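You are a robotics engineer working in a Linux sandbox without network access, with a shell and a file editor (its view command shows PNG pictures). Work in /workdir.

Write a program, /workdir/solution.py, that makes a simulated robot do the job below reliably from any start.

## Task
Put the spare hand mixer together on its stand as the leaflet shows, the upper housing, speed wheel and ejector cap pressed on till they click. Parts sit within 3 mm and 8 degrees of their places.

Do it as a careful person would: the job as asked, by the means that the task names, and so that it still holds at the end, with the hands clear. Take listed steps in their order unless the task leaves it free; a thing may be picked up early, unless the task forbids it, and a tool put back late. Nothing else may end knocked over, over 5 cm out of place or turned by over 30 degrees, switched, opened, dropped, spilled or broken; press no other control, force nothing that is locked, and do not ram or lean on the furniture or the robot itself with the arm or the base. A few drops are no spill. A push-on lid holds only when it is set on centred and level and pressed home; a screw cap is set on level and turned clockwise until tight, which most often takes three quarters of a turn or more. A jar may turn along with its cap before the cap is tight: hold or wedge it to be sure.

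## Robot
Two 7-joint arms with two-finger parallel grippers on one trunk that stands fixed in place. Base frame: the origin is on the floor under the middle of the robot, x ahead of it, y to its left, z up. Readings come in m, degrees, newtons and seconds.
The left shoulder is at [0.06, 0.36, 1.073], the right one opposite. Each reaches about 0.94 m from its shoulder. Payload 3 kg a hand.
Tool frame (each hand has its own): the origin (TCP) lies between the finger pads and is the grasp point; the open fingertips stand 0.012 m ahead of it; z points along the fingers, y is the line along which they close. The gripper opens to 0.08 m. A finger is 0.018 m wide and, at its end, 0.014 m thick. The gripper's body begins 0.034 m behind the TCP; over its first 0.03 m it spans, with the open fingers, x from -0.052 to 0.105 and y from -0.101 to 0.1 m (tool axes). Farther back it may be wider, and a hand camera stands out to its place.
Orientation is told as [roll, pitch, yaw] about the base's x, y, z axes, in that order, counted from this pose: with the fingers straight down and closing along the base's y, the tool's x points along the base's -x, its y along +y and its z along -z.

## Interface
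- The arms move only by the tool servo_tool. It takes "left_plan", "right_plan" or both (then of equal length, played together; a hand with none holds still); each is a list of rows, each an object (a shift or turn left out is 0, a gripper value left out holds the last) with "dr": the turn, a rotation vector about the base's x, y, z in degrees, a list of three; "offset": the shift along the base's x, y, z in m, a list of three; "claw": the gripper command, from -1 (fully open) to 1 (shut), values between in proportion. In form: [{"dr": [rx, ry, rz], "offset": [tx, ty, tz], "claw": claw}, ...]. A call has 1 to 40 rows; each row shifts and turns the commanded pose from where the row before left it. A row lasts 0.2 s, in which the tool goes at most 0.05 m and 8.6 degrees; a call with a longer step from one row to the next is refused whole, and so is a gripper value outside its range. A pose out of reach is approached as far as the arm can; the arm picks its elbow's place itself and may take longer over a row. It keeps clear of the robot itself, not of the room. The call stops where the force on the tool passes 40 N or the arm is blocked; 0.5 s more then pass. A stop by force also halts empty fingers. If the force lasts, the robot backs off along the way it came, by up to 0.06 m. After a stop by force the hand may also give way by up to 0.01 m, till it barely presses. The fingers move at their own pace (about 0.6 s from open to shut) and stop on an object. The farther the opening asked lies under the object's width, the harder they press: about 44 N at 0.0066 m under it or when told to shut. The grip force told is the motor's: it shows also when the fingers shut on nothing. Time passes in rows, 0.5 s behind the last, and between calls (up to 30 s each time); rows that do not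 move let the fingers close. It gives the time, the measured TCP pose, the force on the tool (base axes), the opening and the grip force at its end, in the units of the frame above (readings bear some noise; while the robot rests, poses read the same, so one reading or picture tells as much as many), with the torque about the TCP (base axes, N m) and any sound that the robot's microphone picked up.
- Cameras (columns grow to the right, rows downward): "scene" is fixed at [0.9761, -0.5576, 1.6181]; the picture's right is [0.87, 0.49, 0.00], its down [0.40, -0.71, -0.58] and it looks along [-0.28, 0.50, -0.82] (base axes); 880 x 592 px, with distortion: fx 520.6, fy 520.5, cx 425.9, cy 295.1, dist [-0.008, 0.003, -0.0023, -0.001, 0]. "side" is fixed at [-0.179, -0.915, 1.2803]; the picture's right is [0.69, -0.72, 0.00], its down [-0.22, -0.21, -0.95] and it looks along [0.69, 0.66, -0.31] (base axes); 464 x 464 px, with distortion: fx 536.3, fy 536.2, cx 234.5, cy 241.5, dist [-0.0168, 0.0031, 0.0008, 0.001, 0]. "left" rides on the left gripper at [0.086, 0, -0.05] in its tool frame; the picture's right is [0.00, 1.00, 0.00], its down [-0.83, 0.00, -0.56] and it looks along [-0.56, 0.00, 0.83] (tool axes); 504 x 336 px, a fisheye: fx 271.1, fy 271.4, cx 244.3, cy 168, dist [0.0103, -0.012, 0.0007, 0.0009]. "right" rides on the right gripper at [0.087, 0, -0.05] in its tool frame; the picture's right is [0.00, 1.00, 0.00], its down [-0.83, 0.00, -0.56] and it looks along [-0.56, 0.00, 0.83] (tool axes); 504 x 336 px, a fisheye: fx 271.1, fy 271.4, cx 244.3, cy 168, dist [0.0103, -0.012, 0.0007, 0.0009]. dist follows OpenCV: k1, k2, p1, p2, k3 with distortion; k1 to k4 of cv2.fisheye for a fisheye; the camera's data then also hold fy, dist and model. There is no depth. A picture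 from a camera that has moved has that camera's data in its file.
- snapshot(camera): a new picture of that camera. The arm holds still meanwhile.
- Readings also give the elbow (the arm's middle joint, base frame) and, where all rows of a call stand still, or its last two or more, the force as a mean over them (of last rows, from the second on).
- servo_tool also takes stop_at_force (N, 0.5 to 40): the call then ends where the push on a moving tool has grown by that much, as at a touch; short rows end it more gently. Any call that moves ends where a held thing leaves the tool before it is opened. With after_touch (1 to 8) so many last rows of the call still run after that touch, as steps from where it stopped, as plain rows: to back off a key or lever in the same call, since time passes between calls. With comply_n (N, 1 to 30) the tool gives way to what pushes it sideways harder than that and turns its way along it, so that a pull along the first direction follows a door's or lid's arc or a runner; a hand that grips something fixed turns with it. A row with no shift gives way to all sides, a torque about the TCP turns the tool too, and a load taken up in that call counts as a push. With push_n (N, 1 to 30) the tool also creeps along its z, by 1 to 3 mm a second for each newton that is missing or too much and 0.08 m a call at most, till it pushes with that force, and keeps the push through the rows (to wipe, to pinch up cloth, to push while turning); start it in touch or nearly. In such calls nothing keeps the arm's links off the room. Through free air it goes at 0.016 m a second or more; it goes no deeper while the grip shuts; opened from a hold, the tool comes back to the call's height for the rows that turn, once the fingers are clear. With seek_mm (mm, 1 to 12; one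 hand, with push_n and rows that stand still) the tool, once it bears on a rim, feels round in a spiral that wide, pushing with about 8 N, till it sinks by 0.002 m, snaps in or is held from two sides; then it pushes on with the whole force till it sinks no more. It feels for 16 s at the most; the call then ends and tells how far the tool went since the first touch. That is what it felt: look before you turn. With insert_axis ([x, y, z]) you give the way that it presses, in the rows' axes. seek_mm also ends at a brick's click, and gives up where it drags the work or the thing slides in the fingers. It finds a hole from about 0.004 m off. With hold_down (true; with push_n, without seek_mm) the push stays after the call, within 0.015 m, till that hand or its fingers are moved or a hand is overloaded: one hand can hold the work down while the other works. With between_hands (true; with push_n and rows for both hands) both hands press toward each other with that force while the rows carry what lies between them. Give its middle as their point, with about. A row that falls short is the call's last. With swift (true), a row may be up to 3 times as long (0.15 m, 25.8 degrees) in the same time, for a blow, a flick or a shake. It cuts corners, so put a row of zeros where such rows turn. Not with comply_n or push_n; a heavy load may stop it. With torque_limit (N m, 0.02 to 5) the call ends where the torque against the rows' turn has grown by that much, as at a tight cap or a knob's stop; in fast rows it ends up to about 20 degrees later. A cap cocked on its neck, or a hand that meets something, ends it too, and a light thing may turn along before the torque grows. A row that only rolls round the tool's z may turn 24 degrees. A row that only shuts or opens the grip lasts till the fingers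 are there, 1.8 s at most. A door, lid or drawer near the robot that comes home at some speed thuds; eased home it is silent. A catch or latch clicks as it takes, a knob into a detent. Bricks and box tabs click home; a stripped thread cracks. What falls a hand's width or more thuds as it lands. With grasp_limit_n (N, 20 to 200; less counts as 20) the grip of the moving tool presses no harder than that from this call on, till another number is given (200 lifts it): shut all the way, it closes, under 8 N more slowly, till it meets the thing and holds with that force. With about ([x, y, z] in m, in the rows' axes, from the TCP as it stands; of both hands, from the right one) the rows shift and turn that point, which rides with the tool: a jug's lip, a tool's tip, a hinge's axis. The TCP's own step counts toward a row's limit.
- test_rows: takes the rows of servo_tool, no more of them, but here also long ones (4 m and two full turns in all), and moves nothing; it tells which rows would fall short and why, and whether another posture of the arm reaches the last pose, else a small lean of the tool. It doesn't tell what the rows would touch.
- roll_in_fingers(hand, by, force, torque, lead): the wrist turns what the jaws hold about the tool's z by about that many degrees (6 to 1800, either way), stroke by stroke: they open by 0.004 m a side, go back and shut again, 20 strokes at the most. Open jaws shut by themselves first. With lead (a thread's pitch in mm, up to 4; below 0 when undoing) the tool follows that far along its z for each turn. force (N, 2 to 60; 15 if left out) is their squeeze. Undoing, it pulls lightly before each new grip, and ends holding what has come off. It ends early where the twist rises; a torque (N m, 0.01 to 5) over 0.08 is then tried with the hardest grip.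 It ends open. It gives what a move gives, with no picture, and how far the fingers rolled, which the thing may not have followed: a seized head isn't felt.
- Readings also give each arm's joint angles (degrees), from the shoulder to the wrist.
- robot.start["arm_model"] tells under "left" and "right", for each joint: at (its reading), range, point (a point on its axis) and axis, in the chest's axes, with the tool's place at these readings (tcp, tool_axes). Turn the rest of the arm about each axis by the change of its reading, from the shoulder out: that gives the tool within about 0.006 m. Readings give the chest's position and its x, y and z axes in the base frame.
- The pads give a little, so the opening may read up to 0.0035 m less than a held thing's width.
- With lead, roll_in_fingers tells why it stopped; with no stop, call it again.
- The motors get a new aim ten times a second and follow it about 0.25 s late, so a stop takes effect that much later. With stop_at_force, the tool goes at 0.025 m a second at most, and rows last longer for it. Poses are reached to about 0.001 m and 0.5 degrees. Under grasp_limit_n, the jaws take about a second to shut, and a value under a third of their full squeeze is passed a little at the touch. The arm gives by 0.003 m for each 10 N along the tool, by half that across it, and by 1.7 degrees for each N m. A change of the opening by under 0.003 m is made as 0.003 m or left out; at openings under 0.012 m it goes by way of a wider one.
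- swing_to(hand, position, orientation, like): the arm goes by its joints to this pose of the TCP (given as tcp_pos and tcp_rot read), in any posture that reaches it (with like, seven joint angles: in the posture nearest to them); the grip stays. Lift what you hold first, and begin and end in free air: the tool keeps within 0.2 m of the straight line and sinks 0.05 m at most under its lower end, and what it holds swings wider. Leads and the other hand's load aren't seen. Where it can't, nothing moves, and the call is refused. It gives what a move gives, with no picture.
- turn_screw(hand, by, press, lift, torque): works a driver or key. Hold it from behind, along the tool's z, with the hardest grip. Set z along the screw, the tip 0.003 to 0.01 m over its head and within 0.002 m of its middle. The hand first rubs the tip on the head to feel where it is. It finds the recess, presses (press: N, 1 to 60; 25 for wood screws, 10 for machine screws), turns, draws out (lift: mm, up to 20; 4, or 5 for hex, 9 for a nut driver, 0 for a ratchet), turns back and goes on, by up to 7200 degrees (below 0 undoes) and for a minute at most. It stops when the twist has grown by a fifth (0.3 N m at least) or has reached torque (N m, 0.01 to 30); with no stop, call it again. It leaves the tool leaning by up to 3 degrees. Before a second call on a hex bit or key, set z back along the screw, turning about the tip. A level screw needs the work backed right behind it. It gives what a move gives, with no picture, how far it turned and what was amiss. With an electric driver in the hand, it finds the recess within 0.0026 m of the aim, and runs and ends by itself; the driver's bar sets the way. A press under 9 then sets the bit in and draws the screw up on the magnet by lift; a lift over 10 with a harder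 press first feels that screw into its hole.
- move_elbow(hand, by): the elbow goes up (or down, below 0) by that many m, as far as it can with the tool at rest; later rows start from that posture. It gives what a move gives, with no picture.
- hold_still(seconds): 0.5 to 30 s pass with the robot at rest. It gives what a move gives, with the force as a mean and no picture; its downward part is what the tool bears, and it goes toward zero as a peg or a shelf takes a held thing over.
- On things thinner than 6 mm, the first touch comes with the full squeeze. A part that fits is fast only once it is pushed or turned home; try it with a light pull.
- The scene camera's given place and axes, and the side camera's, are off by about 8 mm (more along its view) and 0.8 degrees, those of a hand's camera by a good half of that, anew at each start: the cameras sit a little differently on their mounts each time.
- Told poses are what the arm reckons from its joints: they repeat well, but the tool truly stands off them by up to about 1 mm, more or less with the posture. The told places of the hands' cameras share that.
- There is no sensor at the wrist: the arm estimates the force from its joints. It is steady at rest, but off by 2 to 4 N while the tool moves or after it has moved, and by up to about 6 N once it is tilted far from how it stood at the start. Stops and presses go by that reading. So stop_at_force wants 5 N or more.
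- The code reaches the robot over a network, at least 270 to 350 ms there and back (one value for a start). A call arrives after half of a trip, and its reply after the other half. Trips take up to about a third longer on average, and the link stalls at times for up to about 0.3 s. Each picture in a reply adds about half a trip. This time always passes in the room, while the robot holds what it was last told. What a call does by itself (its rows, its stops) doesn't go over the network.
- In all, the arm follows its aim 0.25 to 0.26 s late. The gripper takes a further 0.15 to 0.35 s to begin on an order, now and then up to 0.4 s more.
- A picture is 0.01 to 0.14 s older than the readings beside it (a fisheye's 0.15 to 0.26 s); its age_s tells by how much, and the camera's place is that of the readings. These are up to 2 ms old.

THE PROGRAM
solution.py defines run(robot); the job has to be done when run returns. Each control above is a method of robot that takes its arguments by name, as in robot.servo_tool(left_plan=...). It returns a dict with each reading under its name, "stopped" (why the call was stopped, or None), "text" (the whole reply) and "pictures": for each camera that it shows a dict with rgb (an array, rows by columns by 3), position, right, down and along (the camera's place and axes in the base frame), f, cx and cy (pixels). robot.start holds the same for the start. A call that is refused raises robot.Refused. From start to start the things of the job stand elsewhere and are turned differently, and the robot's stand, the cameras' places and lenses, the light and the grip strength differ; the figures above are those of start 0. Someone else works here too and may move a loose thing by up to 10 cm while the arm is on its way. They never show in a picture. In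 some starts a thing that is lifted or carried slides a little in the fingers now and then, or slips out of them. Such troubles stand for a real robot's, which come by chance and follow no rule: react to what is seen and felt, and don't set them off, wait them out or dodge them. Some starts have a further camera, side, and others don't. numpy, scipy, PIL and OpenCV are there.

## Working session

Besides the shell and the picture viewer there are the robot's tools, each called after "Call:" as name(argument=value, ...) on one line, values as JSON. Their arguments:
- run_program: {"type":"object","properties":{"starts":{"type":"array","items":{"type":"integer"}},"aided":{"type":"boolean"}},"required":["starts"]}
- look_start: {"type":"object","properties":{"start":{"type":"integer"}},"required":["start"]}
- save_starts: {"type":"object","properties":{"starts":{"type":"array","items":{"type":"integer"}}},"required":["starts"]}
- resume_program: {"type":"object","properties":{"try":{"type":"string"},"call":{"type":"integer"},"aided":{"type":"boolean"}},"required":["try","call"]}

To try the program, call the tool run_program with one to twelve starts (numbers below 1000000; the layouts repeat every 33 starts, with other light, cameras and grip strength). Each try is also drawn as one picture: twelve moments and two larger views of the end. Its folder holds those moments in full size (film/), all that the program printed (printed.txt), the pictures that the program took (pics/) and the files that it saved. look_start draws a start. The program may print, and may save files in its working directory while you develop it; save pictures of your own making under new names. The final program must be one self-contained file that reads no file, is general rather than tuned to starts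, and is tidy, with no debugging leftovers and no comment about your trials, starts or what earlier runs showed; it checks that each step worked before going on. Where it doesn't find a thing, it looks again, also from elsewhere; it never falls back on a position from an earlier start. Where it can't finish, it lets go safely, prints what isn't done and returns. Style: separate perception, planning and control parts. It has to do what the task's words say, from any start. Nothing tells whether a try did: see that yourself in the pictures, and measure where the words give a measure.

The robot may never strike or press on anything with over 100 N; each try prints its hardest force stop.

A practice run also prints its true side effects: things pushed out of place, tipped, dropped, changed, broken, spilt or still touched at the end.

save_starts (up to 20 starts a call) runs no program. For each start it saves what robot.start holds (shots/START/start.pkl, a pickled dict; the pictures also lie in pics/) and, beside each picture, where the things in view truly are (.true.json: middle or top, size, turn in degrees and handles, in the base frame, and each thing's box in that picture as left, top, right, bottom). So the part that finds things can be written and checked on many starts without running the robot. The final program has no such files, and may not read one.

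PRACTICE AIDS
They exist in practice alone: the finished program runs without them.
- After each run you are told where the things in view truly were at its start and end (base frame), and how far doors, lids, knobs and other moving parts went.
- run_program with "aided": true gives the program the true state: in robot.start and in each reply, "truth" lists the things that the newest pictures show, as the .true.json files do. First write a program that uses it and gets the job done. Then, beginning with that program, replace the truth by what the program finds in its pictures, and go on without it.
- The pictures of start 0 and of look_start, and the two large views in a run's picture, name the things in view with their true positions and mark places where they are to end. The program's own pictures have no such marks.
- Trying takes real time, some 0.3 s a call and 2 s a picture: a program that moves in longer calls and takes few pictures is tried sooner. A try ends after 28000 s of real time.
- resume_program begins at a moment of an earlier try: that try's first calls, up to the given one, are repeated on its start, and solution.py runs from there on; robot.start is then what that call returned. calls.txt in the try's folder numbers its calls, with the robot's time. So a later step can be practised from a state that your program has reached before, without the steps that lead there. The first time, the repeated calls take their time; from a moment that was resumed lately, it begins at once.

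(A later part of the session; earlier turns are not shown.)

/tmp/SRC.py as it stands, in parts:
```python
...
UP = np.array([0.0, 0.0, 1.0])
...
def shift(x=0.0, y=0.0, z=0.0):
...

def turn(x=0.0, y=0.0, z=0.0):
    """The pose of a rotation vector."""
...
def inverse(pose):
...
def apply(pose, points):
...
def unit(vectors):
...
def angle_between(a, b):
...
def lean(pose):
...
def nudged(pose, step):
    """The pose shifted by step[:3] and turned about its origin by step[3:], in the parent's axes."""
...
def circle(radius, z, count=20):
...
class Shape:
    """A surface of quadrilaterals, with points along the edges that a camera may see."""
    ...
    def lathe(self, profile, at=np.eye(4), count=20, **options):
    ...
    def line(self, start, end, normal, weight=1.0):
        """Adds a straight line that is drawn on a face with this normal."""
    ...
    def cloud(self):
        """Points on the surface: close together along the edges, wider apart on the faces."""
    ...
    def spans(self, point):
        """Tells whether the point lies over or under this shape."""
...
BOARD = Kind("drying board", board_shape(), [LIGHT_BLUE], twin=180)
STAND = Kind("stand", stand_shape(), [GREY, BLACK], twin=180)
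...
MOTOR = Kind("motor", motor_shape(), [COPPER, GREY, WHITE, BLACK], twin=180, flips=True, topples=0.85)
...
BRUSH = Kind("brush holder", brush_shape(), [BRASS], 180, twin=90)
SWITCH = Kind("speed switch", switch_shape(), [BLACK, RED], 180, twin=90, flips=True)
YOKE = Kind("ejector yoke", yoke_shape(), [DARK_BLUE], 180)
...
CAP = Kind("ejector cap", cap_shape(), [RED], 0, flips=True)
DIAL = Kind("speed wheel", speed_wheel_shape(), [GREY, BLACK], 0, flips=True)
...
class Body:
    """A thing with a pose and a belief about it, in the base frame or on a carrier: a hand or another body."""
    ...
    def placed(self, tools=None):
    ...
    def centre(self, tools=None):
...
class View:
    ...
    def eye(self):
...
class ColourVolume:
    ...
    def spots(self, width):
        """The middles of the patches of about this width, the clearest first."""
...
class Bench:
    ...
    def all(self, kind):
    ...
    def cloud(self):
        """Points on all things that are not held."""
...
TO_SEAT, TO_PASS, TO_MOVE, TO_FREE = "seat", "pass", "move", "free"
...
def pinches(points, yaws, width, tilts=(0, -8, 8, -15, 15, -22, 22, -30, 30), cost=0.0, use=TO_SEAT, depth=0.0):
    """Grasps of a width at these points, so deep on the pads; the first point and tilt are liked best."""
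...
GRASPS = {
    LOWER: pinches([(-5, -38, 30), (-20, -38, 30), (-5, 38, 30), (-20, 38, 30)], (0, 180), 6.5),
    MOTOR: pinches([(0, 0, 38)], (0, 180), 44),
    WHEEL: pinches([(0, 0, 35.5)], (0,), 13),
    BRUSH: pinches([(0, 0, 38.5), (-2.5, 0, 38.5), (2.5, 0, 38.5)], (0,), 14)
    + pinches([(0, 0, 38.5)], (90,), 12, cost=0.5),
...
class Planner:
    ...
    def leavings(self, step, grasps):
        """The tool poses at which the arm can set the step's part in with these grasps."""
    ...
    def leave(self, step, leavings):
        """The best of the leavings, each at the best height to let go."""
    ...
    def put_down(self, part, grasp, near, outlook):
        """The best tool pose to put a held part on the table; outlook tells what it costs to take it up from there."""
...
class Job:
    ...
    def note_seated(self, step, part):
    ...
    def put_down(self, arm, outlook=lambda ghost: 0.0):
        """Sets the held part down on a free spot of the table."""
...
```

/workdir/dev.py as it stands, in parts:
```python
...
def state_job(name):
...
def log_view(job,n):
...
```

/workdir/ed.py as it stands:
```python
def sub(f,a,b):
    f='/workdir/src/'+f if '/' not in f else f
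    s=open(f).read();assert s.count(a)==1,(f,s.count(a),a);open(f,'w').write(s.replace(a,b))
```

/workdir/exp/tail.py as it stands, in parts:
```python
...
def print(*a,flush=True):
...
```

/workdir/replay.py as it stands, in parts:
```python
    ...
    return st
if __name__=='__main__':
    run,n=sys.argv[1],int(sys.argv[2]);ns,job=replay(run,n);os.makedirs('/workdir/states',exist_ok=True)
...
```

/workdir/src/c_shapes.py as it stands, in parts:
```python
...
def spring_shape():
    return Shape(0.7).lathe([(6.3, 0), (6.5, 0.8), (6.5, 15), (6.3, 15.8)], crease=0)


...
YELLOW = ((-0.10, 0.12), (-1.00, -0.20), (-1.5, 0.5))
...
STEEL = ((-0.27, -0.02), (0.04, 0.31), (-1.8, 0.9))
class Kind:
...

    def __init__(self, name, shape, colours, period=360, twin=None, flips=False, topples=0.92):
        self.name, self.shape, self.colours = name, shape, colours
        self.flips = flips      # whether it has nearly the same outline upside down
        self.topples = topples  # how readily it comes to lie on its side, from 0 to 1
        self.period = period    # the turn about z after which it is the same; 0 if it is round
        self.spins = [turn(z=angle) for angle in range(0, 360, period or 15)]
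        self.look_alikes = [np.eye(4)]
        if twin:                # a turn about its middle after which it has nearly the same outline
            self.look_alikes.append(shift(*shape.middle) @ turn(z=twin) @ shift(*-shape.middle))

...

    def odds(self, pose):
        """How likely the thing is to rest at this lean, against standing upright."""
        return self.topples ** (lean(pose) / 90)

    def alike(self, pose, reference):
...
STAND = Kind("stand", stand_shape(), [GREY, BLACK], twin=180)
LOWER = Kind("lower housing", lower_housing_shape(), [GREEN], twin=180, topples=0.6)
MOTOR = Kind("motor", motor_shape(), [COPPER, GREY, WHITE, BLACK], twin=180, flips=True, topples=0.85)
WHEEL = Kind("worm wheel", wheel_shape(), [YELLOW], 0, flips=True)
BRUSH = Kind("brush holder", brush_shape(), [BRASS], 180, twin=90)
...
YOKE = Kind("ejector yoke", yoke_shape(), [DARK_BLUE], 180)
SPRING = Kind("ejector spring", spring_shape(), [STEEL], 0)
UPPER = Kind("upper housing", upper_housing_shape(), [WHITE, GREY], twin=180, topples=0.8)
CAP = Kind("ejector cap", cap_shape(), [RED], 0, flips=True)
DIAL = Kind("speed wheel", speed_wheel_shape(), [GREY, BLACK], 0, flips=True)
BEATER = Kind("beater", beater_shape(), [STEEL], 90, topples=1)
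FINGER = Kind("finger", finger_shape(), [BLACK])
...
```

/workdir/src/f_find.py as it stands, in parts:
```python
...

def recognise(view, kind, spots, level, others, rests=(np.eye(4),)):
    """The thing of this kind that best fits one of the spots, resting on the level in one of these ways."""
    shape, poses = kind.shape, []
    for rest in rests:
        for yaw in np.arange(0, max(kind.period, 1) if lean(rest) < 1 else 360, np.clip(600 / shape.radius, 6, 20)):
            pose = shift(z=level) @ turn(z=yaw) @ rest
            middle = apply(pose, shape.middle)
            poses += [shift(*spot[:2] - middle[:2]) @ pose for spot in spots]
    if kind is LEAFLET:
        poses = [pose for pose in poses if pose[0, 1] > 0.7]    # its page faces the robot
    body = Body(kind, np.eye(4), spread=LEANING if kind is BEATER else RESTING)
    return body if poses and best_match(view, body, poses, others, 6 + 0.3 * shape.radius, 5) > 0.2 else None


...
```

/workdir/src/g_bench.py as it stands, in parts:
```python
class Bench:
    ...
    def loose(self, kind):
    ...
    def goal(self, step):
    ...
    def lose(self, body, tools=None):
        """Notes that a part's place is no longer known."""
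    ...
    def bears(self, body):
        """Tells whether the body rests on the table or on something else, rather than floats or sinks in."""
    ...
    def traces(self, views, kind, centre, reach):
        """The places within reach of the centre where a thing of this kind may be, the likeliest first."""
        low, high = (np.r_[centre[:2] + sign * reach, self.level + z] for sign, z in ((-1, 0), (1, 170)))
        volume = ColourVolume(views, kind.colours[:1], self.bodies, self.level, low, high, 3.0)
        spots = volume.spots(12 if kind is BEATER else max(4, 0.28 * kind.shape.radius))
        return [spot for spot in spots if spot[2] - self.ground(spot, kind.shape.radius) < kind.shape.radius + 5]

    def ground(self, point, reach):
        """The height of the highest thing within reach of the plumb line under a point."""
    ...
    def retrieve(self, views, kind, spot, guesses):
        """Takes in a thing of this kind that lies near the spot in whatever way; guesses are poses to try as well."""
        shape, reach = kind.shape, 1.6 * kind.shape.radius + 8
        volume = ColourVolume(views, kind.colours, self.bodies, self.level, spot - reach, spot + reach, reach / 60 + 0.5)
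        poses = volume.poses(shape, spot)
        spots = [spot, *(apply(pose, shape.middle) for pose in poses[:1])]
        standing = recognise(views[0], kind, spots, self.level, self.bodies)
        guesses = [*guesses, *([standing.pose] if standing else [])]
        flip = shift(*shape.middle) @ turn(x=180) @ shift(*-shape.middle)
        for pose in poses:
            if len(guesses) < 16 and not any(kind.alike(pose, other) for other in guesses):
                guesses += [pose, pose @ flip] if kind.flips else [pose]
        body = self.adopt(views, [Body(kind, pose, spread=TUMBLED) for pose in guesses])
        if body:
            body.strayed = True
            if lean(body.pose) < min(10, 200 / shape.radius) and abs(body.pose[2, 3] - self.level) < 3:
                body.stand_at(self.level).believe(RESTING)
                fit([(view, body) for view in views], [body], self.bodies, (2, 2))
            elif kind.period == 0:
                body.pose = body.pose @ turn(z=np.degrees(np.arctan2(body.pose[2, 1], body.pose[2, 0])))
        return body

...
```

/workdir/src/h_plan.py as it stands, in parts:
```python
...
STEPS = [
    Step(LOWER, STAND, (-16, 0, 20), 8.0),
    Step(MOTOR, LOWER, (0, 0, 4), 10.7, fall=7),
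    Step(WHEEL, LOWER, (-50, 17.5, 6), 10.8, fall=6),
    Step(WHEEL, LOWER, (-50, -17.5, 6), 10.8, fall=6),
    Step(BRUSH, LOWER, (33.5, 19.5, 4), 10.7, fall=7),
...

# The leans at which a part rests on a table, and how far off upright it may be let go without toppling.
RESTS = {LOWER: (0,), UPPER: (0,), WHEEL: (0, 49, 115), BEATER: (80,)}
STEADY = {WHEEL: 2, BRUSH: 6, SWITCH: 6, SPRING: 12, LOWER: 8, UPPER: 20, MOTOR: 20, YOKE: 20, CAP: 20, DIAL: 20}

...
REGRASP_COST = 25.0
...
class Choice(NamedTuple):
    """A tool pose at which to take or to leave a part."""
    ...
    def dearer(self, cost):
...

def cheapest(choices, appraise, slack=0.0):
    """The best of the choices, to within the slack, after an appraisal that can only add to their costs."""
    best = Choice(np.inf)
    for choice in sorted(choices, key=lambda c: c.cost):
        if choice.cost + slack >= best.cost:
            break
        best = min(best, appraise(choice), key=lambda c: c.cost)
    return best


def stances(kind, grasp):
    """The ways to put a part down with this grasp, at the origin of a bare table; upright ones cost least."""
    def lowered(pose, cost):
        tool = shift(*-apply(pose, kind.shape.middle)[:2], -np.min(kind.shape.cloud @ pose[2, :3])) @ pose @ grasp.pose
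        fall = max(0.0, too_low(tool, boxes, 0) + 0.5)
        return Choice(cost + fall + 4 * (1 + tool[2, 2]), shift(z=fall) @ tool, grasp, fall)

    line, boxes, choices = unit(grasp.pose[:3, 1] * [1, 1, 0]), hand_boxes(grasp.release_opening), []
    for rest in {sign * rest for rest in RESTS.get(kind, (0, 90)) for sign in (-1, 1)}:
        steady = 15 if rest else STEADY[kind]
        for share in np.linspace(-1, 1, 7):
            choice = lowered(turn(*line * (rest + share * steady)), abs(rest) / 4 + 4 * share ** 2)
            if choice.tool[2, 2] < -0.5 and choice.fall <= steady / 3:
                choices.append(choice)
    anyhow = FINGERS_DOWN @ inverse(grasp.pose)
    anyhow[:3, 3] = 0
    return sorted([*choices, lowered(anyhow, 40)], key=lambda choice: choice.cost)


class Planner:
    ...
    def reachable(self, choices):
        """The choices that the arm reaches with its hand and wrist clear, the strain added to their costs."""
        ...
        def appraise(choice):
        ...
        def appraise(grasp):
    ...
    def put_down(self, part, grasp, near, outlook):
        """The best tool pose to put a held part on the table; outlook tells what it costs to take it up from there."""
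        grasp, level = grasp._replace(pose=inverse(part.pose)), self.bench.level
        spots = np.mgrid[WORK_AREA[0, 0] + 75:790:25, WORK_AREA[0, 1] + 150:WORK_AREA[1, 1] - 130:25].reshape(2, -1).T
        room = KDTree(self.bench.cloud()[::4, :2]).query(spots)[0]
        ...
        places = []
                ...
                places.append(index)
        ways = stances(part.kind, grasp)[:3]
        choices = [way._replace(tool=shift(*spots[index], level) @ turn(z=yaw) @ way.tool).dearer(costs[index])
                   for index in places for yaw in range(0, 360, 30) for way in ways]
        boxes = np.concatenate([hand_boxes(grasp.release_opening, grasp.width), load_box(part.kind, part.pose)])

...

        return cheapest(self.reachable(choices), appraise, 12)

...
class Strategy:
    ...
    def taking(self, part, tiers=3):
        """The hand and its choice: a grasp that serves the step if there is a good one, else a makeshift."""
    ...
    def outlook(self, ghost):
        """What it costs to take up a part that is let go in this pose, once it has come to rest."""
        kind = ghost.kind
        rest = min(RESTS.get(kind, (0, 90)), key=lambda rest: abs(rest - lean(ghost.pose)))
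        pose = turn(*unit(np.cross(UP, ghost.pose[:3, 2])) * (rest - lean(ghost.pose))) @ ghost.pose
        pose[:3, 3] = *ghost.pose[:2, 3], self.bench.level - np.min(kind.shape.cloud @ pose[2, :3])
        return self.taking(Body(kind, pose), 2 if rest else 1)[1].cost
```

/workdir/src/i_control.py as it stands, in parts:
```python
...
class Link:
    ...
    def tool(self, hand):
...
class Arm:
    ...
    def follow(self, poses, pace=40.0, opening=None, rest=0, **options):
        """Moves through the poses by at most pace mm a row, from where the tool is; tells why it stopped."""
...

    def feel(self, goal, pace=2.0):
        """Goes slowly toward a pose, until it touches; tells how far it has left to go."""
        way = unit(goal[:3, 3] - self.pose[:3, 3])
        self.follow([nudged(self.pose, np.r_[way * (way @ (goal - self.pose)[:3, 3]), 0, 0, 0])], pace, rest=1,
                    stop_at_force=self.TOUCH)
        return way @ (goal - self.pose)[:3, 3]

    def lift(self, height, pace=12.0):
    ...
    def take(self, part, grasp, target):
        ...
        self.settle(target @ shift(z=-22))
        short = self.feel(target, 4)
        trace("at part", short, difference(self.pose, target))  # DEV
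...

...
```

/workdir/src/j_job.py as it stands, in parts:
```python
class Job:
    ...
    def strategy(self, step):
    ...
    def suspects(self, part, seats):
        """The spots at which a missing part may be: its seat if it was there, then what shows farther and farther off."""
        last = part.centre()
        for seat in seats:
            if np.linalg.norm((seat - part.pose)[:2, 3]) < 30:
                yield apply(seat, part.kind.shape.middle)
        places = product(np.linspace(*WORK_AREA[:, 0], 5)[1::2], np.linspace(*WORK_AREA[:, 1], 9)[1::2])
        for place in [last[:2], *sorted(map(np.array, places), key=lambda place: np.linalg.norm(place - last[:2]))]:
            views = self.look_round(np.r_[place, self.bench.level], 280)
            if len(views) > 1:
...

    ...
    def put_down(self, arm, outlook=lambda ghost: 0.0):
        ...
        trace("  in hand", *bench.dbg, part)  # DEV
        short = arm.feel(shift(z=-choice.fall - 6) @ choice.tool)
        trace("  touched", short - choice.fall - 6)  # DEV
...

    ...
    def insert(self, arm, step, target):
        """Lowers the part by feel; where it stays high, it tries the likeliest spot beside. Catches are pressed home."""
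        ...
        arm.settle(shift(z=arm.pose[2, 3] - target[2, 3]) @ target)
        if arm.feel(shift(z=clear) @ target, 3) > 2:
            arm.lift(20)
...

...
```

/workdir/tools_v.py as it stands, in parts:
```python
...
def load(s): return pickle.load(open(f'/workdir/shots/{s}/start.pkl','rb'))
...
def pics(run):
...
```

```bash
cd /workdir && export OMP_NUM_THREADS=1 OPENBLAS_NUM_THREADS=1; cat ed.py; mkdir -p old/v22 && cp src/* old/v22/; cat > /tmp/e.py <<'E'
import sys;sys.path.insert(0,'/workdir')
from ed import sub
sub('c_shapes.py','''    return Shape(0.7).lathe([(6.3, 0), (6.5, 0.8), (6.5, 15), (6.3, 15.8)], crease=0)
''','''    shape = Shape(0.7).lathe([(6.3, 0), (6.5, 0.8), (6.5, 15), (6.3, 15.8)], crease=0)
    for z in (1.55, 3.5, 5.1, 7.1, 8.7, 10.7, 12.3, 14.25):
        ring = circle(6.4, z, 20)
        for start, end in zip(ring, np.roll(ring, -1, axis=0)):
            shape.line(start, end, unit((start + end) * [1, 1, 0]), weight=0.3)
    return shape
''')
sub('c_shapes.py','''    def __init__(self, name, shape, colours, period=360, twin=None, flips=False, topples=0.92):
        self.name, self.shape, self.colours = name, shape, colours
''','''    def __init__(self, name, shape, colours, period=360, twin=None, flips=False, rests=(0, 90), topples=0.92):
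        self.name, self.shape, self.colours = name, shape, colours
        self.rests = rests      # the leans at which it can be put on a table
''')
sub('c_shapes.py','''    def odds(self, pose):''','''    def laid(self, pose, level=0.0):
        """The pose raised or lowered until the thing touches the level."""
        return shift(z=level - apply(pose, self.shape.cloud)[:, 2].min()) @ pose

    def ways_to_lie(self):
        """A pose on the height 0 for each side that the thing may come to rest on."""
        sides = np.arange(0, max(self.period, 1), np.clip(self.period / 2, 1, 90))
        return [self.laid(turn(y=rest) @ turn(z=side)) for rest in self.rests for side in (sides if rest % 180 else [0])]

    def odds(self, pose):''')
sub('c_shapes.py','twin=180, topples=0.6)','twin=180, rests=(0,), topples=0.6)')
sub('c_shapes.py','[YELLOW], 0, flips=True)','[YELLOW], 0, flips=True, rests=(0, 49, 115))')
sub('c_shapes.py','[STEEL], 0)','[STEEL], 0, topples=1)')
sub('c_shapes.py','twin=180, topples=0.8)','twin=180, rests=(0,), topples=0.8)')
sub('c_shapes.py','[STEEL], 90, topples=1)','[STEEL], 90, rests=(80,), topples=1)')
sub('h_plan.py','''# The leans at which a part rests on a table, and how far off upright it may be let go without toppling.
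RESTS = {LOWER: (0,), UPPER: (0,), WHEEL: (0, 49, 115), BEATER: (80,)}
''','''# How far off upright a part may be let go without toppling.
''')
sub('h_plan.py','for rest in RESTS.get(kind, (0, 90)) for sign','for rest in kind.rests for sign')
sub('h_plan.py','''        rest = min(RESTS.get(kind, (0, 90)), key=''','''        rest = min(kind.rests, key=''')
sub('h_plan.py','''        pose[:3, 3] = *ghost.pose[:2, 3], self.bench.level - np.min(kind.shape.cloud @ pose[2, :3])
        return self.taking(Body(kind, pose), 2 if rest else 1)[1].cost''','''        pose[:3, 3] = ghost.pose[:3, 3]
        return self.taking(Body(kind, kind.laid(pose, self.bench.level)), 2 if rest else 1)[1].cost''')
sub('f_find.py','''def recognise(view, kind, spots, level, others, rests=(np.eye(4),)):
    """The thing of this kind that best fits one of the spots, resting on the level in one of these ways."""
    shape, poses = kind.shape, []
    for rest in rests:
        for yaw in np.arange(0, max(kind.period, 1) if lean(rest) < 1 else 360, np.clip(600 / shape.radius, 6, 20)):
            pose = shift(z=level) @ turn(z=yaw) @ rest
            middle = apply(pose, shape.middle)
            poses += [shift(*spot[:2] - middle[:2]) @ pose for spot in spots]
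''','''def recognise(view, kind, spots, level, others, rest=np.eye(4)):
    """The thing of this kind that best fits one of the spots, resting on the level in this way."""
    shape, poses = kind.shape, []
    for yaw in np.arange(0, max(kind.period, 1) if lean(rest) < 1 else 360, np.clip(600 / shape.radius, 6, 20)):
        pose = shift(z=level) @ turn(z=yaw) @ rest
        middle = apply(pose, shape.middle)
        poses += [shift(*spot[:2] - middle[:2]) @ pose for spot in spots]
''')
sub('g_bench.py','''        return [spot for spot in spots if spot[2] - self.ground(spot, kind.shape.radius) < kind.shape.radius + 5]
''','''        return [spot for spot in spots if spot[2] - self.ground(spot, kind.shape.radius) < kind.shape.radius + 20]
''')
sub('g_bench.py','''        standing = recognise(views[0], kind, spots, self.level, self.bodies)
        guesses = [*guesses, *([standing.pose] if standing else [])]
        flip = shift(*shape.middle) @ turn(x=180) @ shift(*-shape.middle)
        for pose in poses:
            if len(guesses) < 16 and not any(kind.alike(pose, other) for other in guesses):
''','''        level = self.ground(spot + 5 * UP, 6)
        lying = [recognise(view, kind, spots, level, self.bodies, rest) for view in views[:2] for rest in kind.ways_to_lie()]
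        flip = shift(*shape.middle) @ turn(x=180) @ shift(*-shape.middle)
        guesses = list(guesses)
        for pose in [*poses[:3], *(body.pose for body in lying if body), *poses[3:]]:
            if len(guesses) < 24 and not any(kind.alike(pose, other) for other in guesses):
''')
sub('j_job.py','''        last = part.centre()
        for seat in seats:
            if np.linalg.norm((seat - part.pose)[:2, 3]) < 30:
                yield apply(seat, part.kind.shape.middle)
''','''        last = part.centre()
        for seat in seats:
            if np.linalg.norm((seat - part.pose)[:2, 3]) < 30:
                yield apply(seat, part.kind.shape.middle)
        if self.bench.bears(part):
            yield last
''')
sub('j_job.py','''"""The spots at which a missing part may be: its seat if it was there, then what shows farther and farther off."""''','''"""The spots at which a missing part may be: where it was, then what shows farther and farther off."""''')
sub('i_control.py','''    def feel(self, goal, pace=2.0):
        """Goes slowly toward a pose, until it touches; tells how far it has left to go."""
        way = unit(goal[:3, 3] - self.pose[:3, 3])
        self.follow([nudged(self.pose, np.r_[way * (way @ (goal - self.pose)[:3, 3]), 0, 0, 0])], pace, rest=1,
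                    stop_at_force=self.TOUCH)
        return way @ (goal - self.pose)[:3, 3]
''','''    def feel(self, goal, pace=2.0, expected=np.inf):
        """Goes slowly toward a pose until it touches, and tells how far it has left to go.

        The force reading is rough, so a touch that comes sooner than expected has to come twice.
        """
        way, short = unit(goal[:3, 3] - self.pose[:3, 3]), np.inf
        for _ in range(3):
            self.follow([shift(*way * (way @ (goal - self.pose)[:3, 3])) @ self.pose], pace, rest=1,
                        stop_at_force=self.TOUCH)
            before, short = short, way @ (goal - self.pose)[:3, 3]
            if short < expected or short > before - 1.5:
                break
            self.follow([shift(*-3 * way) @ self.pose], rest=1)
        return short
''')
sub('i_control.py','short = self.feel(target, 4)','short = self.feel(target, 4, 2.5)')
sub('j_job.py','if arm.feel(shift(z=clear) @ target, 3) > 2:','if arm.feel(shift(z=clear) @ target, 3, 2) > 2:')
sub('j_job.py','short = arm.feel(shift(z=-choice.fall - 6) @ choice.tool)','short = arm.feel(shift(z=-choice.fall - 6) @ choice.tool, expected=choice.fall + 9)')
E
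python /tmp/e.py; cat > t8.py <<'E'
from dev import *
job=state_job('022_start123_206');B=job.bench;B.lose(B.loose(SPRING)[0])
for tri in ((202,204,206),(221,223,225),(302,304,306)):
    V=[log_view(job,n) for n in tri];t=[t for v in V for t in v.truth if 'spring' in t['name']][0];c=1000*np.array(t['centre']);t0=time.time()
    b=B.retrieve(V,SPRING,c+[2,-2,3],[]);print(B.dbg,b.centre()-c,lean(b.pose),np.degrees(np.arctan2(b.pose[1,2],b.pose[0,2]))%180,t['yaw']+90,time.time()-t0)
    t0=time.time();S=job.strategy(STEPS[8]);h,ch=S.taking(b);print(h,ch.cost,ch.grasp[1:],ch.tool[:3,2:].T,apply(inverse(ch.grasp.pose),[0,0,8]),time.time()-t0);st=stances(SPRING,ch.grasp)[0];print(st.cost,st.fall,st.tool[:3,2],lean(st.tool@inverse(ch.grasp.pose)))
    B.lose(b)
E
python t8.py; python replay.py 022_start123 194
```

```text
def sub(f,a,b):
    f='/workdir/src/'+f if '/' not in f else f
    s=open(f).read();assert s.count(a)==1,(f,s.count(a),a);open(f,'w').write(s.replace(a,b))
[(0.62, 94), (0.58, 93), (0.43, 3), (0.43, 15), (0.42, 3)] [ 0.26 -0.95  1.63] 94.1118556965852 108.19310707847987 107.0 4.014770746231079
left 50.908973015578255 (13, 1.44, 'move', 15.0) [[  0.01  -0.03  -1.  ]
 [739.23 182.14 753.62]] [0. 0. 6.] 0.7868289947509766
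23.94529394886124 1.000240285042364 [ 0.02  0.   -1.  ] 95.0
[(0.62, 88), (0.61, 92), (0.46, 103), (0.45, 72), (0.44, 165)] [ 0.12 -1.18  1.45] 88.43160595926382 102.5633492067954 102.0 3.985704183578491
left 51.03123486926892 (13, 1.44, 'move', 15.0) [[ -0.     0.01  -1.  ]
 [739.15 180.67 753.46]] [-0.  0.  6.] 0.8203856945037842
24.112572537870243 1.6101358459466273 [-0.03  0.   -1.  ] 89.99999999999999
[(0.64, 92), (0.61, 89), (0.44, 2), (0.44, 159), (0.44, 12)] [ 0.65 -0.2   1.1 ] 92.00739594957331 91.29262133111865 90.0 3.6159095764160156
left 50.914761478336764 (13, 2.96, 'move', 15.0) [[  0.    -0.07  -1.  ]
 [739.75 170.2  754.43]] [5. 0. 7.] 0.6439645290374756
22.94505366381888 0.0 [ 0.02  0.   -1.  ] 95.0
saved 8 [None, None]
```

```bash
cd /workdir && ./mk "resume='022_start123_194', until=9"
```

```text
(no output)
```

Call:
resume_program(try="022_start123", call=194, aided=true)

```text
start 123: the program ran to its end; ended at 1238 s after 189 calls; force stops 0; side effects: none; picture: runs/023_start123/film.png
truly, at the start (base frame, m): lower mixer housing middle [0.612, 0.173, 0.757], turned -85.0 degrees; worm wheel middle [0.789, 0.218, 0.77], turned -65.0 degrees; brush holder middle [0.729, -0.355, 0.758], turned -96.0 degrees; spare beater middle [0.84, 0.291, 0.819], turned -65.0 degrees; worm wheel middle [0.814, 0.164, 0.77], turned -65.0 degrees; brush holder middle [0.65, -0.376, 0.758], turned -62.0 degrees; spare beater middle [0.874, 0.219, 0.819], turned -65.0 degrees; mixer motor middle [0.59, -0.067, 0.758], turned -89.0 degrees; speed switch middle [0.645, -0.33, 0.759], turned -73.0 degrees; ejector yoke middle [0.645, -0.227, 0.752], turned -129.0 degrees; ejector spring middle [0.766, 0.268, 0.756], turned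 -65.0 degrees; upper mixer housing middle [0.824, -0.384, 0.791], turned -85.0 degrees; speed wheel middle [0.687, -0.313, 0.747], turned -89.0 degrees; ejector cap middle [0.743, -0.439, 0.749], turned -128.0 degrees; drying board middle [0.836, 0.212, 0.756], turned -65.0 degrees; mixer stand middle [0.764, -0.106, 0.763], turned -90.0 degrees
truly, at the end (base frame, m): lower mixer housing middle [0.765, -0.091, 0.777], turned -90.0 degrees; worm wheel middle [0.748, -0.041, 0.788], turned -97.0 degrees; brush holder middle [0.745, -0.124, 0.782], turned 90.0 degrees; spare beater middle [0.838, 0.291, 0.819], turned -65.0 degrees; worm wheel middle [0.783, -0.041, 0.788], turned -52.0 degrees; brush holder middle [0.784, -0.125, 0.782], turned -90.0 degrees; spare beater middle [0.874, 0.219, 0.819], turned -65.0 degrees; mixer motor middle [0.765, -0.088, 0.782], turned -90.0 degrees; speed switch middle [0.764, -0.165, 0.783], turned -90.0 degrees; ejector yoke middle [0.766, -0.04, 0.81], turned -90.0 degrees; ejector spring middle [0.641, 0.143, 0.748], turned -26.0 degrees; upper mixer housing middle [0.824, -0.384, 0.791], turned -85.0 degrees; speed wheel middle [0.687, -0.313, 0.747], turned -89.0 degrees; ejector cap middle [0.743, -0.439, 0.749], turned -128.0 degrees
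Stopped: the ejector spring could not be put in place.
Not done: ejector spring, upper housing, ejector cap, speed wheel, beater, beater.
```

```bash
cd /workdir; cat runs/023_start123/trace.txt | cut -c1-170 | grep -v "^ \[\|at part\|  in hand\|traces" | head -90
```

```text
[0] == ejector spring 477.60
[12] retrieve [739.8 181.5 749. ] [(0.57, 89), (0.56, 95), (0.42, 3), (0.4, 86), (0.38, 169)] err[ 0.6 -0.3  0.3] yaw0 lean89/90
[12] plan left 52.41 (13, 4.445600000000001, 'move', 15.0) [ 0. -0. -1.] [[-1.   0.  -0. ]
[14] pre [0.66] err[ 1.1 -2.8  0.3] yaw0 lean89/90 [ 0.5 -2.5 -0.  -0.   0.   0.3]
[19] gripped 12.00 13 [-0.5 -0.   0.2  0.  -0.1  0. ]
[20]   taken 0.66 [-0.5 -0.1 -0.  -0.3 -1.4  0.4] err[ 0.8 -2.9 -0.6] yaw0 lean88/90
[21] == ejector spring 538.60
[21] put down 79.03 0.00 [652.9 145.  746.5] 90.00 [ 0.1 -0.  -1. ]
[24]   touched -0.35
[33] retrieve [644.9 144.6 746.1] [(0.62, 97), (0.52, 91), (0.48, 1), (0.45, 162), (0.45, 70)] err[ 0.8 -0.4  1.2] yaw0 lean97/90
[33] plan left 50.62 (13, 1.94, 'move', 15.0) [ 0. -0. -1.] [[-1.   0.   0.1]
[35] pre [0.52] err[ 0.2 -0.1  1.1] yaw0 lean97/90 [-0.6 -0.2 -0.  -0.  -0.  -3.4]
[38] gripped 11.90 13 [-0.2 -0.  -0.6  0.  -0.1 -0. ]
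[39]   taken 0.56 [ 1.4  0.  -0.7 -0.1 -0.6  0.4] err[-1.2  0.3 -0.5] yaw0 lean96/91
[40] == ejector spring 618.60
[40] put down 78.81 0.63 [652.9 145.  748.3] 95.00 [-0.  0. -1.]
[43]   touched -1.09
[52] retrieve [644.7 144.6 747. ] [(0.59, 105), (0.55, 84), (0.49, 3), (0.48, 74), (0.47, 123)] err[-0.5  0.1  0.6] yaw0 lean105/90
[52] plan left 51.36 (13, 2.96, 'move', 15.0) [ 0. -0. -1.] [[-1.   0.   0.2]
[54] pre [0.51] err[0.9 0.2 0.6] yaw0 lean105/90 [ 1.4 -0.3 -0.  -0.   0.  -3.2]
[57] gripped 11.90 13 [-0.4 -0.  -0.2  0.  -0.1 -0. ]
[58]   taken 0.54 [ 1.2  0.1 -0.5  0.2 -2.   0.1] err[ 0.5 -0.1 -1. ] yaw0 lean103/91
[59] == ejector spring 694.20
[59] put down 78.29 0.03 [638.2 141.1 747.7] 95.00 [ 0.1  0.1 -1. ]
[63]   touched -0.70
[72] retrieve [645.1 145.7 746.3] [(0.61, 91), (0.53, 95), (0.49, 5), (0.47, 166), (0.47, 125)] err[ 0.3 -0.7  2.3] yaw0 lean91/90
[72] plan left 50.40 (13, 1.44, 'move', 15.0) [-0.1 -0.  -1. ] [[-1.   0.   0.1]
[74] pre [0.57] err[ 0.1 -0.5  2.3] yaw0 lean91/90 [-0.  -0.1 -0.  -0.   0.  -2.7]
[77] gripped 12.10 13 [ 0.3 -0.  -0.4  0.  -0.   0. ]
[78]   taken 0.59 [ 0.8  0.3 -0.7  0.5  1.2  1.5] err[-0.4 -1.   0.5] yaw0 lean92/89
[79] == ejector spring 785.00
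[79] put down 79.13 0.89 [652.9 144.9 748.5] 95.00 [-0.  0. -1.]
[82]   touched 0.02
[91] retrieve [645.1 144.3 747.6] [(0.62, 89), (0.59, 103), (0.47, 2), (0.47, 31), (0.42, 3)] err[ 0.7 -0.7  1.6] yaw0 lean89/90
[91] plan left 50.55 (13, 1.44, 'move', 15.0) [-0.  0. -1.] [[ 1.   0.  -0. ]
[93] pre [0.59] err[ 0.5 -0.2  1.6] yaw0 lean89/90 [-0.2  0.6 -0.   0.   0.1 -1. ]
[96] gripped 12.00 13 [-0.2 -0.   0.1  0.  -0.1  0. ]
[97]   taken 0.51 [ 0.4  0.3 -0.8  0.4  0.2  1.2] err[ 0.1 -0.4  0.7] yaw0 lean89/90
[98] == ejector spring 863.20
[98] put down 78.41 0.19 [637.1 144.9 746.6] 85.00 [ 0.  0. -1.]
[101]   touched 0.15
[110] retrieve [645.5 144.8 747.2] [(0.56, 92), (0.55, 79), (0.48, 5), (0.46, 129), (0.46, 152)] err[0.9 0.1 1.1] yaw0 lean92/90
[110] plan left 50.91 (13, 2.96, 'move', 15.0) [ 0.1 -0.  -1. ] [[-1.   0.  -0. ]
[112] pre [0.52] err[0.7 0.3 1.2] yaw0 lean92/90 [-0.2  0.2 -0.   0.   0.2 -0.6]
[115] gripped 12.00 13 [-0.2  0.   0.2  0.  -0.  -0. ]
[116]   taken 0.68 [-1.7 -0.  -0.5 -0.1 -2.6  0.4] err[ 2.  -0.2 -0.2] yaw0 lean89/89
[117] == ejector spring 939.30
[117] put down 76.89 0.14 [638.2 141.  746.6] 90.00 [-0.1 -0.  -1. ]
[121]   touched 0.03
[131] retrieve [646.  144.7 746.3] [(0.55, 92), (0.49, 88), (0.47, 5), (0.46, 90), (0.45, 147)] err[ 0.6 -0.4  2.2] yaw0 lean92/90
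[131] plan left 50.40 (13, 1.44, 'move', 15.0) [ 0.1  0.  -1. ] [[ 1.   0.   0.1]
[133] pre [0.64] err[-0.2 -0.3  2.2] yaw0 lean92/90 [-1.   0.3 -0.  -0.1  0.2 -1.6]
[138] gripped 12.00 13 [-0.3  0.   0.2  0.  -0.4 -0. ]
[139]   taken 0.61 [-1.   0.1 -0.3  0.1 -2.1  0. ] err[ 0.7 -0.5  0.8] yaw0 lean94/91
[140] == ejector spring 1036.30
[140] put down 77.89 0.74 [637.1 145.  748.4] 95.00 [ 0.  0. -1.]
[143]   touched -0.01
[152] retrieve [645.5 144.8 747.3] [(0.53, 96), (0.47, 125), (0.47, 114), (0.47, 65), (0.46, 166)] err[ 0.5 -0.6  1. ] yaw0 lean96/90
[152] plan left 50.62 (13, 1.94, 'move', 15.0) [ 0.  0. -1.] [[ 1.   0.   0.1]
[154] pre [0.56] err[ 1.1 -0.4  1. ] yaw0 lean96/90 [ 0.5  0.2 -0.  -0.   0.2 -0.3]
[159] gripped 12.00 13 [ 0.4 -0.   1.2  0.   0.2  0. ]
[160]   taken 0.59 [-0.5 -0.  -0.1 -0.1 -0.8  0.7] err[ 1.5 -0.2  0.8] yaw0 lean97/90
[161] == ejector spring 1118.50
[161] put down 77.13 0.00 [651.8 148.9 747.7] 95.00 [-0. -0. -1.]
[165]   touched -0.24
[175] retrieve [645.5 145.  746.6] [(0.57, 80), (0.56, 100), (0.48, 7), (0.47, 129), (0.47, 0)] err[ 0.2 -0.8  1.1] yaw0 lean80/90
[175] plan left 33.43 (13, 3.46, 'move', 15.0) [-0.6 -0.3 -0.8] [[ 0.6  0.  -0.8]
[177] pre [0.48] err[ 1.  -0.1  1. ] yaw0 lean81/90 [ 0.5  1.3 -0.  -0.1  0.2 -4.6]
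[180] gripped 12.20 13 [ 0.4  0.   0.2 -0.  -0.   0. ]
[181]   taken 0.56 [ 0.  -0.3 -0.4 -0.7  0.6 -0.3] err[ 0.9  1.1 -0.4] yaw0 lean80/89
[182] == ejector spring 1213.20
Stopped: the ejector spring could not be put in place.
[182] put down 6.95 1.25 [644.  144.5 742.1] 8.00 [ 0.5  0.3 -0.9]
[185]   touched 0.67
Not done: ejector spring, upper housing, ejector cap, speed wheel, beater, beater.
```

```bash
cd /workdir && export OMP_NUM_THREADS=1 OPENBLAS_NUM_THREADS=1; cat > chain.py <<'E'
"""offline: plan the regrasp chain for a fallen part. usage: chain.py STEPIDX,.. N [v]"""
from dev import *
RUNS='021_start2 022_start105 022_start112 022_start123 021_start5 022_start107 022_start122 022_start102'.split()
def setup(run,idx):
    job=state_job(run+'_12');B=job.bench
    for s in STEPS[:idx]:
        p=B.loose(s.kind)[0];p.pose=B.goal(s);job.note_seated(s,p)
    return job
def lies(kind):
    W=kind.ways_to_lie()
    if kind.flips and kind is not WHEEL: W.append(kind.laid(turn(y=180)))
    if kind is UPPER: W+=[kind.laid(turn(x=a)) for a in (100,-100)]
    return W
def chain(job,step,part,log):
    B=job.bench
    for r in range(6):
        t=time.time();S=job.strategy(step);h,c=S.taking(part)
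        if c.cost==np.inf: log.append('NOGRASP %.0fs'%(time.time()-t));return None
        log.append(f'{h[0]}:{c.grasp.use}{c.cost:.0f} t{angle_between(c.tool[:3,2],-UP)*np.sign(-c.tool[2,0]):.0f}')
        if c.grasp.use in(TO_SEAT,TO_PASS): return r
        arm=job.arms[h];part.pose,part.carrier=inverse(c.tool)@part.pose,h
        near=c.tool[:3,3] if part.kind is not BEATER else B.all(STAND)[0].centre()
        d=arm.planner.put_down(part,c.grasp,near,S.outlook)
        if d.cost==np.inf: log.append('NOROOM');return None
        P=d.tool@part.pose;part.carrier=None;k=part.kind
        rest=min(k.rests+(180,),key=lambda x:abs(x-lean(P)))
        log.append(f'>lean{lean(P):.0f} f{d.fall:.1f} {time.time()-t:.0f}s')
        Q=turn(*unit(np.cross(UP,P[:3,2]))*(rest-lean(P)))@P;Q[:3,3]=P[:3,3];part.pose=k.laid(Q,B.level)
    return None
if __name__=='__main__':
  rng=np.random.default_rng(int(sys.argv[3]) if len(sys.argv)>3 else 0)
  for idx in map(int,sys.argv[1].split(',')):
    step=STEPS[idx];k=step.kind
    for w,rest in enumerate(lies(k)):
        if lean(rest)<1: continue
        for n in range(int(sys.argv[2])):
            job=setup(RUNS[rng.integers(8)],idx);B=job.bench;part=B.loose(k)[0];c0=part.centre();B.bodies.remove(part);T=KDTree(B.cloud()[:,:2])
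            for _ in range(500):
                c=c0[:2]+(B.goal(step)[:2,3]-c0[:2])*rng.random()*.7+rng.normal(size=2)*50
                P=shift(*c,740)@turn(z=rng.random()*360)@rest;pts=apply(P,k.shape.cloud)
                if T.query(pts[:,:2])[0].min()>4 and pts[:,0].min()>560 and not any(b.kind.shape.spans(apply(inverse(b.placed()),pts[0])) for b in B.all(BOARD)+B.all(STAND)): break
            part.pose,part.height,part.strayed=P,None,True;B.bodies.append(part);log=[]
            r=chain(job,step,part,log);print(k.name,f'lean{lean(rest):.0f} w{w}',c.round(),'=>',r,' '.join(log),flush=True)
E
(timeout 560 python chain.py 8,10,11,7 2 > /tmp/c1 2>&1 & timeout 560 python chain.py 4,6,2,12 2 > /tmp/c2 2>&1; wait); cat /tmp/c1 /tmp/c2 | cut -c1-200
```

```text
brush holder lean90 w1 [ 734. -305.] => 2 r:move52 t-2 >lean90 f0.0 113s r:move35 t26 >lean6 f0.0 1s r:seat4 t-0
brush holder lean90 w1 [ 613. -369.] => 1 r:move35 t26 >lean4 f0.7 1s r:seat4 t0
brush holder lean90 w2 [ 722. -255.] => 2 r:move55 t-18 >lean90 f0.0 150s r:move35 t26 >lean4 f0.5 1s r:seat4 t0
brush holder lean90 w2 [ 716. -270.] => 2 r:move55 t-18 >lean90 f0.0 161s l:move35 t26 >lean6 f0.0 3s r:seat4 t0
speed switch lean90 w1 [ 655. -383.] => 1 r:move43 t26 >lean6 f0.0 1s r:seat6 t-0
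```

```bash
cd /workdir && export OMP_NUM_THREADS=1 OPENBLAS_NUM_THREADS=1; cat > /tmp/e.py <<'E'
import sys;sys.path.insert(0,'/workdir')
from ed import sub
sub('h_plan.py','''def cheapest(choices, appraise, slack=0.0):
    """The best of the choices, to within the slack, after an appraisal that can only add to their costs."""
    best = Choice(np.inf)
    for choice in sorted(choices, key=lambda c: c.cost):
        if choice.cost + slack >= best.cost:
            break
        best = min(best, appraise(choice), key=lambda c: c.cost)
    return best
''','''def cheapest(choices, appraise, slack=0.0, most=np.inf):
    """The best of the choices after an appraisal that can only add to their costs.

    The search ends when nothing better by the slack is left, or when the most choices have passed.
    """
    passed = [Choice(np.inf)]
    for choice in sorted(choices, key=lambda c: c.cost):
        if choice.cost + slack >= passed[0].cost or len(passed) > most:
            break
        choice = appraise(choice)
        if choice.cost < np.inf:
            passed = sorted([*passed, choice], key=lambda c: c.cost)
    return passed[0]
''')
sub('h_plan.py','''STEADY = {WHEEL: 2, BRUSH: 6, SWITCH: 6, SPRING: 12, LOWER: 8, UPPER: 20, MOTOR: 20, YOKE: 20, CAP: 20, DIAL: 20}''',
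'''STEADY = {WHEEL: 2, BRUSH: 8, SWITCH: 8, SPRING: 24, LOWER: 8, UPPER: 20, MOTOR: 20, YOKE: 24, CAP: 27, DIAL: 33}''')
sub('h_plan.py','choice.fall <= steady / 3:','choice.fall <= min(steady / 3, 5):')
sub('h_plan.py','''        ways = stances(part.kind, grasp)[:3]
        choices = [way._replace(tool=shift(*spots[index], level) @ turn(z=yaw) @ way.tool).dearer(costs[index])
                   for index in places for yaw in range(0, 360, 30) for way in ways]
''','''        ways = [way.dearer(6 * rank) for rank, way in enumerate(stances(part.kind, grasp)[:3])]
        choices = [way._replace(tool=shift(*spots[index], level) @ turn(z=yaw) @ way.tool).dearer(costs[index])
                   for index in places for yaw in range(0, 360, 30) for way in ways]
''')
sub('h_plan.py','return cheapest(self.reachable(choices), appraise, 12)','return cheapest(self.reachable(choices), appraise, 12, 16)')
sub('h_plan.py','''        """What it costs to take up a part that is let go in this pose, once it has come to rest."""''','''        """What it costs, over what it must, to take up a part that is let go in this pose and comes to rest."""''')
sub('h_plan.py','''        return self.taking(Body(kind, kind.laid(pose, self.bench.level)), 2 if rest else 1)[1].cost''','''        cost = self.taking(Body(kind, kind.laid(pose, self.bench.level)), 2 if rest else 1)[1].cost
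        return cost - REGRASP_COST - 5 if cost > REGRASP_COST + 5 and rest else cost''')
E
python /tmp/e.py; (timeout 400 python chain.py 8,10,11,7 2 > /tmp/c1 2>&1 & timeout 400 python chain.py 4,6,2,12 2 > /tmp/c2 2>&1; wait); cat /tmp/c1 /tmp/c2 | cut -c1-200
```

```text
ejector spring lean90 w1 [754.  82.] => 2 l:move51 t-2 >lean90 f0.4 1s l:move37 t-34 >lean24 f0.5 1s r:seat1 t15
ejector spring lean90 w1 [701. 242.] => 2 l:move51 t-2 >lean90 f0.4 1s l:move36 t-34 >lean24 f0.5 1s l:seat1 t15
ejector cap lean90 w1 [ 771. -361.] => 2 r:move49 t-2 >lean90 f0.0 1s r:move34 t-34 >lean27 f0.8 1s r:seat0 t-8
ejector cap lean90 w1 [ 773. -287.] => 1 r:move36 t10 >lean27 f0.1 1s r:seat0 t-8
ejector cap lean180 w2 [ 659. -262.] => 2 r:move59 t-44 >lean105 f3.3 4s r:move33 t-42 >lean18 f0.8 1s r:seat0 t-8
ejector cap lean180 w2 [ 786. -346.] => 2 r:move59 t-44 >lean105 f2.9 4s r:move33 t-42 >lean18 f1.4 1s r:seat0 t-8
speed wheel lean90 w1 [ 789. -295.] => 1 r:move39 t-26 >lean33 f3.4 1s r:seat0 t-0
speed wheel lean90 w1 [636. -64.] => 1 l:move32 t26 >lean22 f1.5 3s r:seat0 t8
speed wheel lean180 w2 [ 717. -290.] => 2 r:move59 t-44 >lean105 f1.2 3s r:move32 t-50 >lean22 f0.0 1s r:seat0 t-0
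speed wheel lean180 w2 [ 682. -145.] => 2 l:move61 t-44 >lean105 f1.4 9s r:move35 t-26 >lean33 f1.1 3s r:seat0 t-0
ejector yoke lean90 w1 [ 614. -200.] => 1 r:move34 t10 >lean24 f0.0 2s r:seat0 t-8
ejector yoke lean90 w1 [ 603. -129.] => 1 r:move34 t-34 >lean24 f0.0 3s r:seat0 t-8
ejector yoke lean90 w2 [ 574. -114.] => 1 r:move29 t34 >lean16 f0.0 2s r:seat1 t-8
ejector yoke lean90 w2 [ 616. -253.] => 1 r:move29 t-42 >lean16 f0.0 2s r:seat0 t8
brush holder lean90 w1 [ 734. -305.] => 2 r:move52 t-2 >lean90 f0.0 1s r:move37 t26 >lean5 f0.0 1s r:seat4 t-0
brush holder lean90 w1 [ 613. -369.] => 1 r:move34 t26 >lean5 f0.0 1s r:seat4 t-0
brush holder lean90 w2 [ 722. -255.] => 2 r:move55 t-18 >lean90 f0.0 1s r:move34 t26 >lean5 f0.0 1s r:seat4 t0
brush holder lean90 w2 [ 716. -270.] => 1 r:move44 t26 >lean8 f0.0 2s r:seat4 t0
speed switch lean90 w1 [ 655. -383.] => 1 r:move37 t-42 >lean8 f0.0 1s r:seat6 t0
speed switch lean90 w1 [ 699. -483.] => 2 r:move52 t-2 >lean90 f0.0 1s r:move38 t-42 >lean8 f0.0 1s r:seat6 t-0
speed switch lean90 w2 [ 671. -301.] => 1 r:move32 t34 >lean0 f0.0 3s r:seat6 t0
speed switch lean90 w2 [ 579. -365.] => 1 r:move31 t-50 >lean3 f0.0 2s r:seat6 t-0
speed switch lean180 w3 [ 686. -178.] => 2 l:move56 t36 >lean95 f1.1 8s l:move35 t26 >lean5 f0.7 1s r:seat7 t-0
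speed switch lean180 w3 [ 648. -306.] => 2 r:move54 t-44 >lean105 f0.0 4s r:move32 t-50 >lean3 f0.0 2s r:seat6 t-0
worm wheel lean49 w1 [745. 188.] => 0 l:seat4 t26
worm wheel lean49 w1 [733.  61.] => 0 r:seat3 t-41
worm wheel lean115 w2 [815.  48.] => 1 l:move50 t31 >lean54 f0.0 2s l:seat4 t21
worm wheel lean115 w2 [745. 188.] => 1 l:move40 t27 >lean49 f0.0 2s l:seat4 t21
beater lean80 w0 [940. 161.] => None NOGRASP 3s
beater lean80 w0 [874. -78.] => None NOGRASP 3s
beater lean80 w1 [893. -62.] => None NOGRASP 3s
beater lean80 w1 [817.  30.] => None l:free62 t15 >lean80 f0.0 34s l:move45 t2 >lean80 f0.0 30s l:move45 t0 >lean80 f0.0 29s l:move45 t0 >lean80 f0.0 31s l:move45 t0 >lean80 f0.0 27s l:move45 t0 >lean
```

```bash
cd /workdir && export OMP_NUM_THREADS=1 OPENBLAS_NUM_THREADS=1; cat > t9.py <<'E'
from chain import *
job=setup('022_start105',12);B=job.bench;step=STEPS[12]
for st in STEPS[12:]:
  pl=job.right.planner
  print('seat',[(y,d,round(pl.leave(st,pl.leavings(st,[g])).cost,1)) for y in range(-40,50,10) for d,g in enumerate(pinches([(0,0,50)],(y,),6,(-90,)))])
  L=pl.leavings(st,[g for g in GRASPS[BEATER] if g.use==TO_SEAT]);print(sorted({(round(np.degrees(np.arctan2(c.tool[1,2],c.tool[0,2]))),round(c.cost)) for c in L if abs(c.tool[2,2])<.01}))
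part=B.loose(BEATER)[0];part.height=None;S=job.strategy(step)
for w,rest in enumerate(BEATER.ways_to_lie()):
  print(rest[:3,3],apply(rest,[[0,0,50],[0,0,58],[0,0,106]])[:,2])
  for c in ((650,-350),(640,-80),(660,60)):
    out=[]
    for yaw in range(0,360,45):
        P=turn(z=yaw)@rest;P[:2,3]+=c-apply(P,BEATER.shape.middle)[:2];P[2,3]+=740;part.pose=P
        h,ch=S.taking(part,1);out.append(f'{h[0]}{ch.cost:.0f}{ch.grasp.use[0] if ch.grasp else ""}')
    print(w,c,out)
E
python t9.py
```

```text
seat [(-40, 0, inf), (-30, 0, inf), (-20, 0, np.float64(1.0)), (-10, 0, np.float64(0.5)), (0, 0, np.float64(3.4)), (10, 0, inf), (20, 0, inf), (30, 0, inf), (40, 0, inf)]
[(-70, 6), (-70, 7), (-60, 0), (-60, 1), (-50, 0), (-50, 1), (-40, 3), (70, 1), (80, 0), (90, 3)]
seat [(-40, 0, inf), (-30, 0, inf), (-20, 0, np.float64(0.3)), (-10, 0, np.float64(0.0)), (0, 0, np.float64(0.0)), (10, 0, np.float64(0.6)), (20, 0, inf), (30, 0, inf), (40, 0, inf)]
[(-80, 3), (-80, 4), (-70, 0), (-60, 0), (-50, 0), (-40, 1), (-40, 2), (70, 0), (80, 0), (90, 0), (100, 0), (100, 1)]
[0.   0.   4.22] [12.9  14.29 22.62]
0 (650, -350) ['r4s', 'linf', 'r4s', 'r3s', 'r3s', 'r3s', 'r3s', 'r3s']
0 (640, -80) ['r4s', 'r7s', 'linf', 'l3p', 'l0p', 'l0p', 'linf', 'r5s']
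0 (660, 60) ['r3s', 'l0p', 'l5p', 'r4s', 'l0p', 'l0p', 'r5s', 'l3p']
[0.   0.   2.72] [11.41 12.79 21.13]
1 (650, -350) ['linf', 'linf', 'linf', 'linf', 'linf', 'linf', 'linf', 'linf']
1 (640, -80) ['linf', 'linf', 'linf', 'linf', 'linf', 'linf', 'linf', 'linf']
1 (660, 60) ['linf', 'linf', 'linf', 'linf', 'linf', 'linf', 'linf', 'linf']
```

```bash
cd /workdir && ls runs/017_start0 runs/018_start0 runs/019_start0 | tr '\n' ' '; cat > /tmp/g.py <<'E'
import pickle,glob,json
seen=set()
for r in ('017_start0','018_start0','019_start0','020_start2','020_start5'):
    for f in sorted(glob.glob(f'/workdir/runs/{r}/pics/*.true.json')):
        for t in json.load(open(f))['things']:
            if t.get('tilt',0)>20:
                k=(r,t['name'],tuple(t['centre']),t['tilt'],t['yaw'])
                if k not in seen: seen.add(k);print(k,t.get('foot_top_z'))
    for f in glob.glob(f'/workdir/runs/{r}/pics.pkl'):
        for p in pickle.load(open(f,'rb')):
            for t in p['truth'] or []:
                if t.get('tilt',0)>20:
                    k=(r,t['name'],tuple(t['centre']),t['tilt'],t['yaw'])
                    if k not in seen: seen.add(k);print(k,t.get('foot_top_z'))
E
python /tmp/g.py | head -40
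```

```text
runs/017_start0: calls.txt film film.png pics printed.txt solution.py  runs/018_start0: calls.txt film film.png pics printed.txt solution.py  runs/019_start0: calls.txt film film.png log.pkl pics printed.txt solution.py trace.txt 
```

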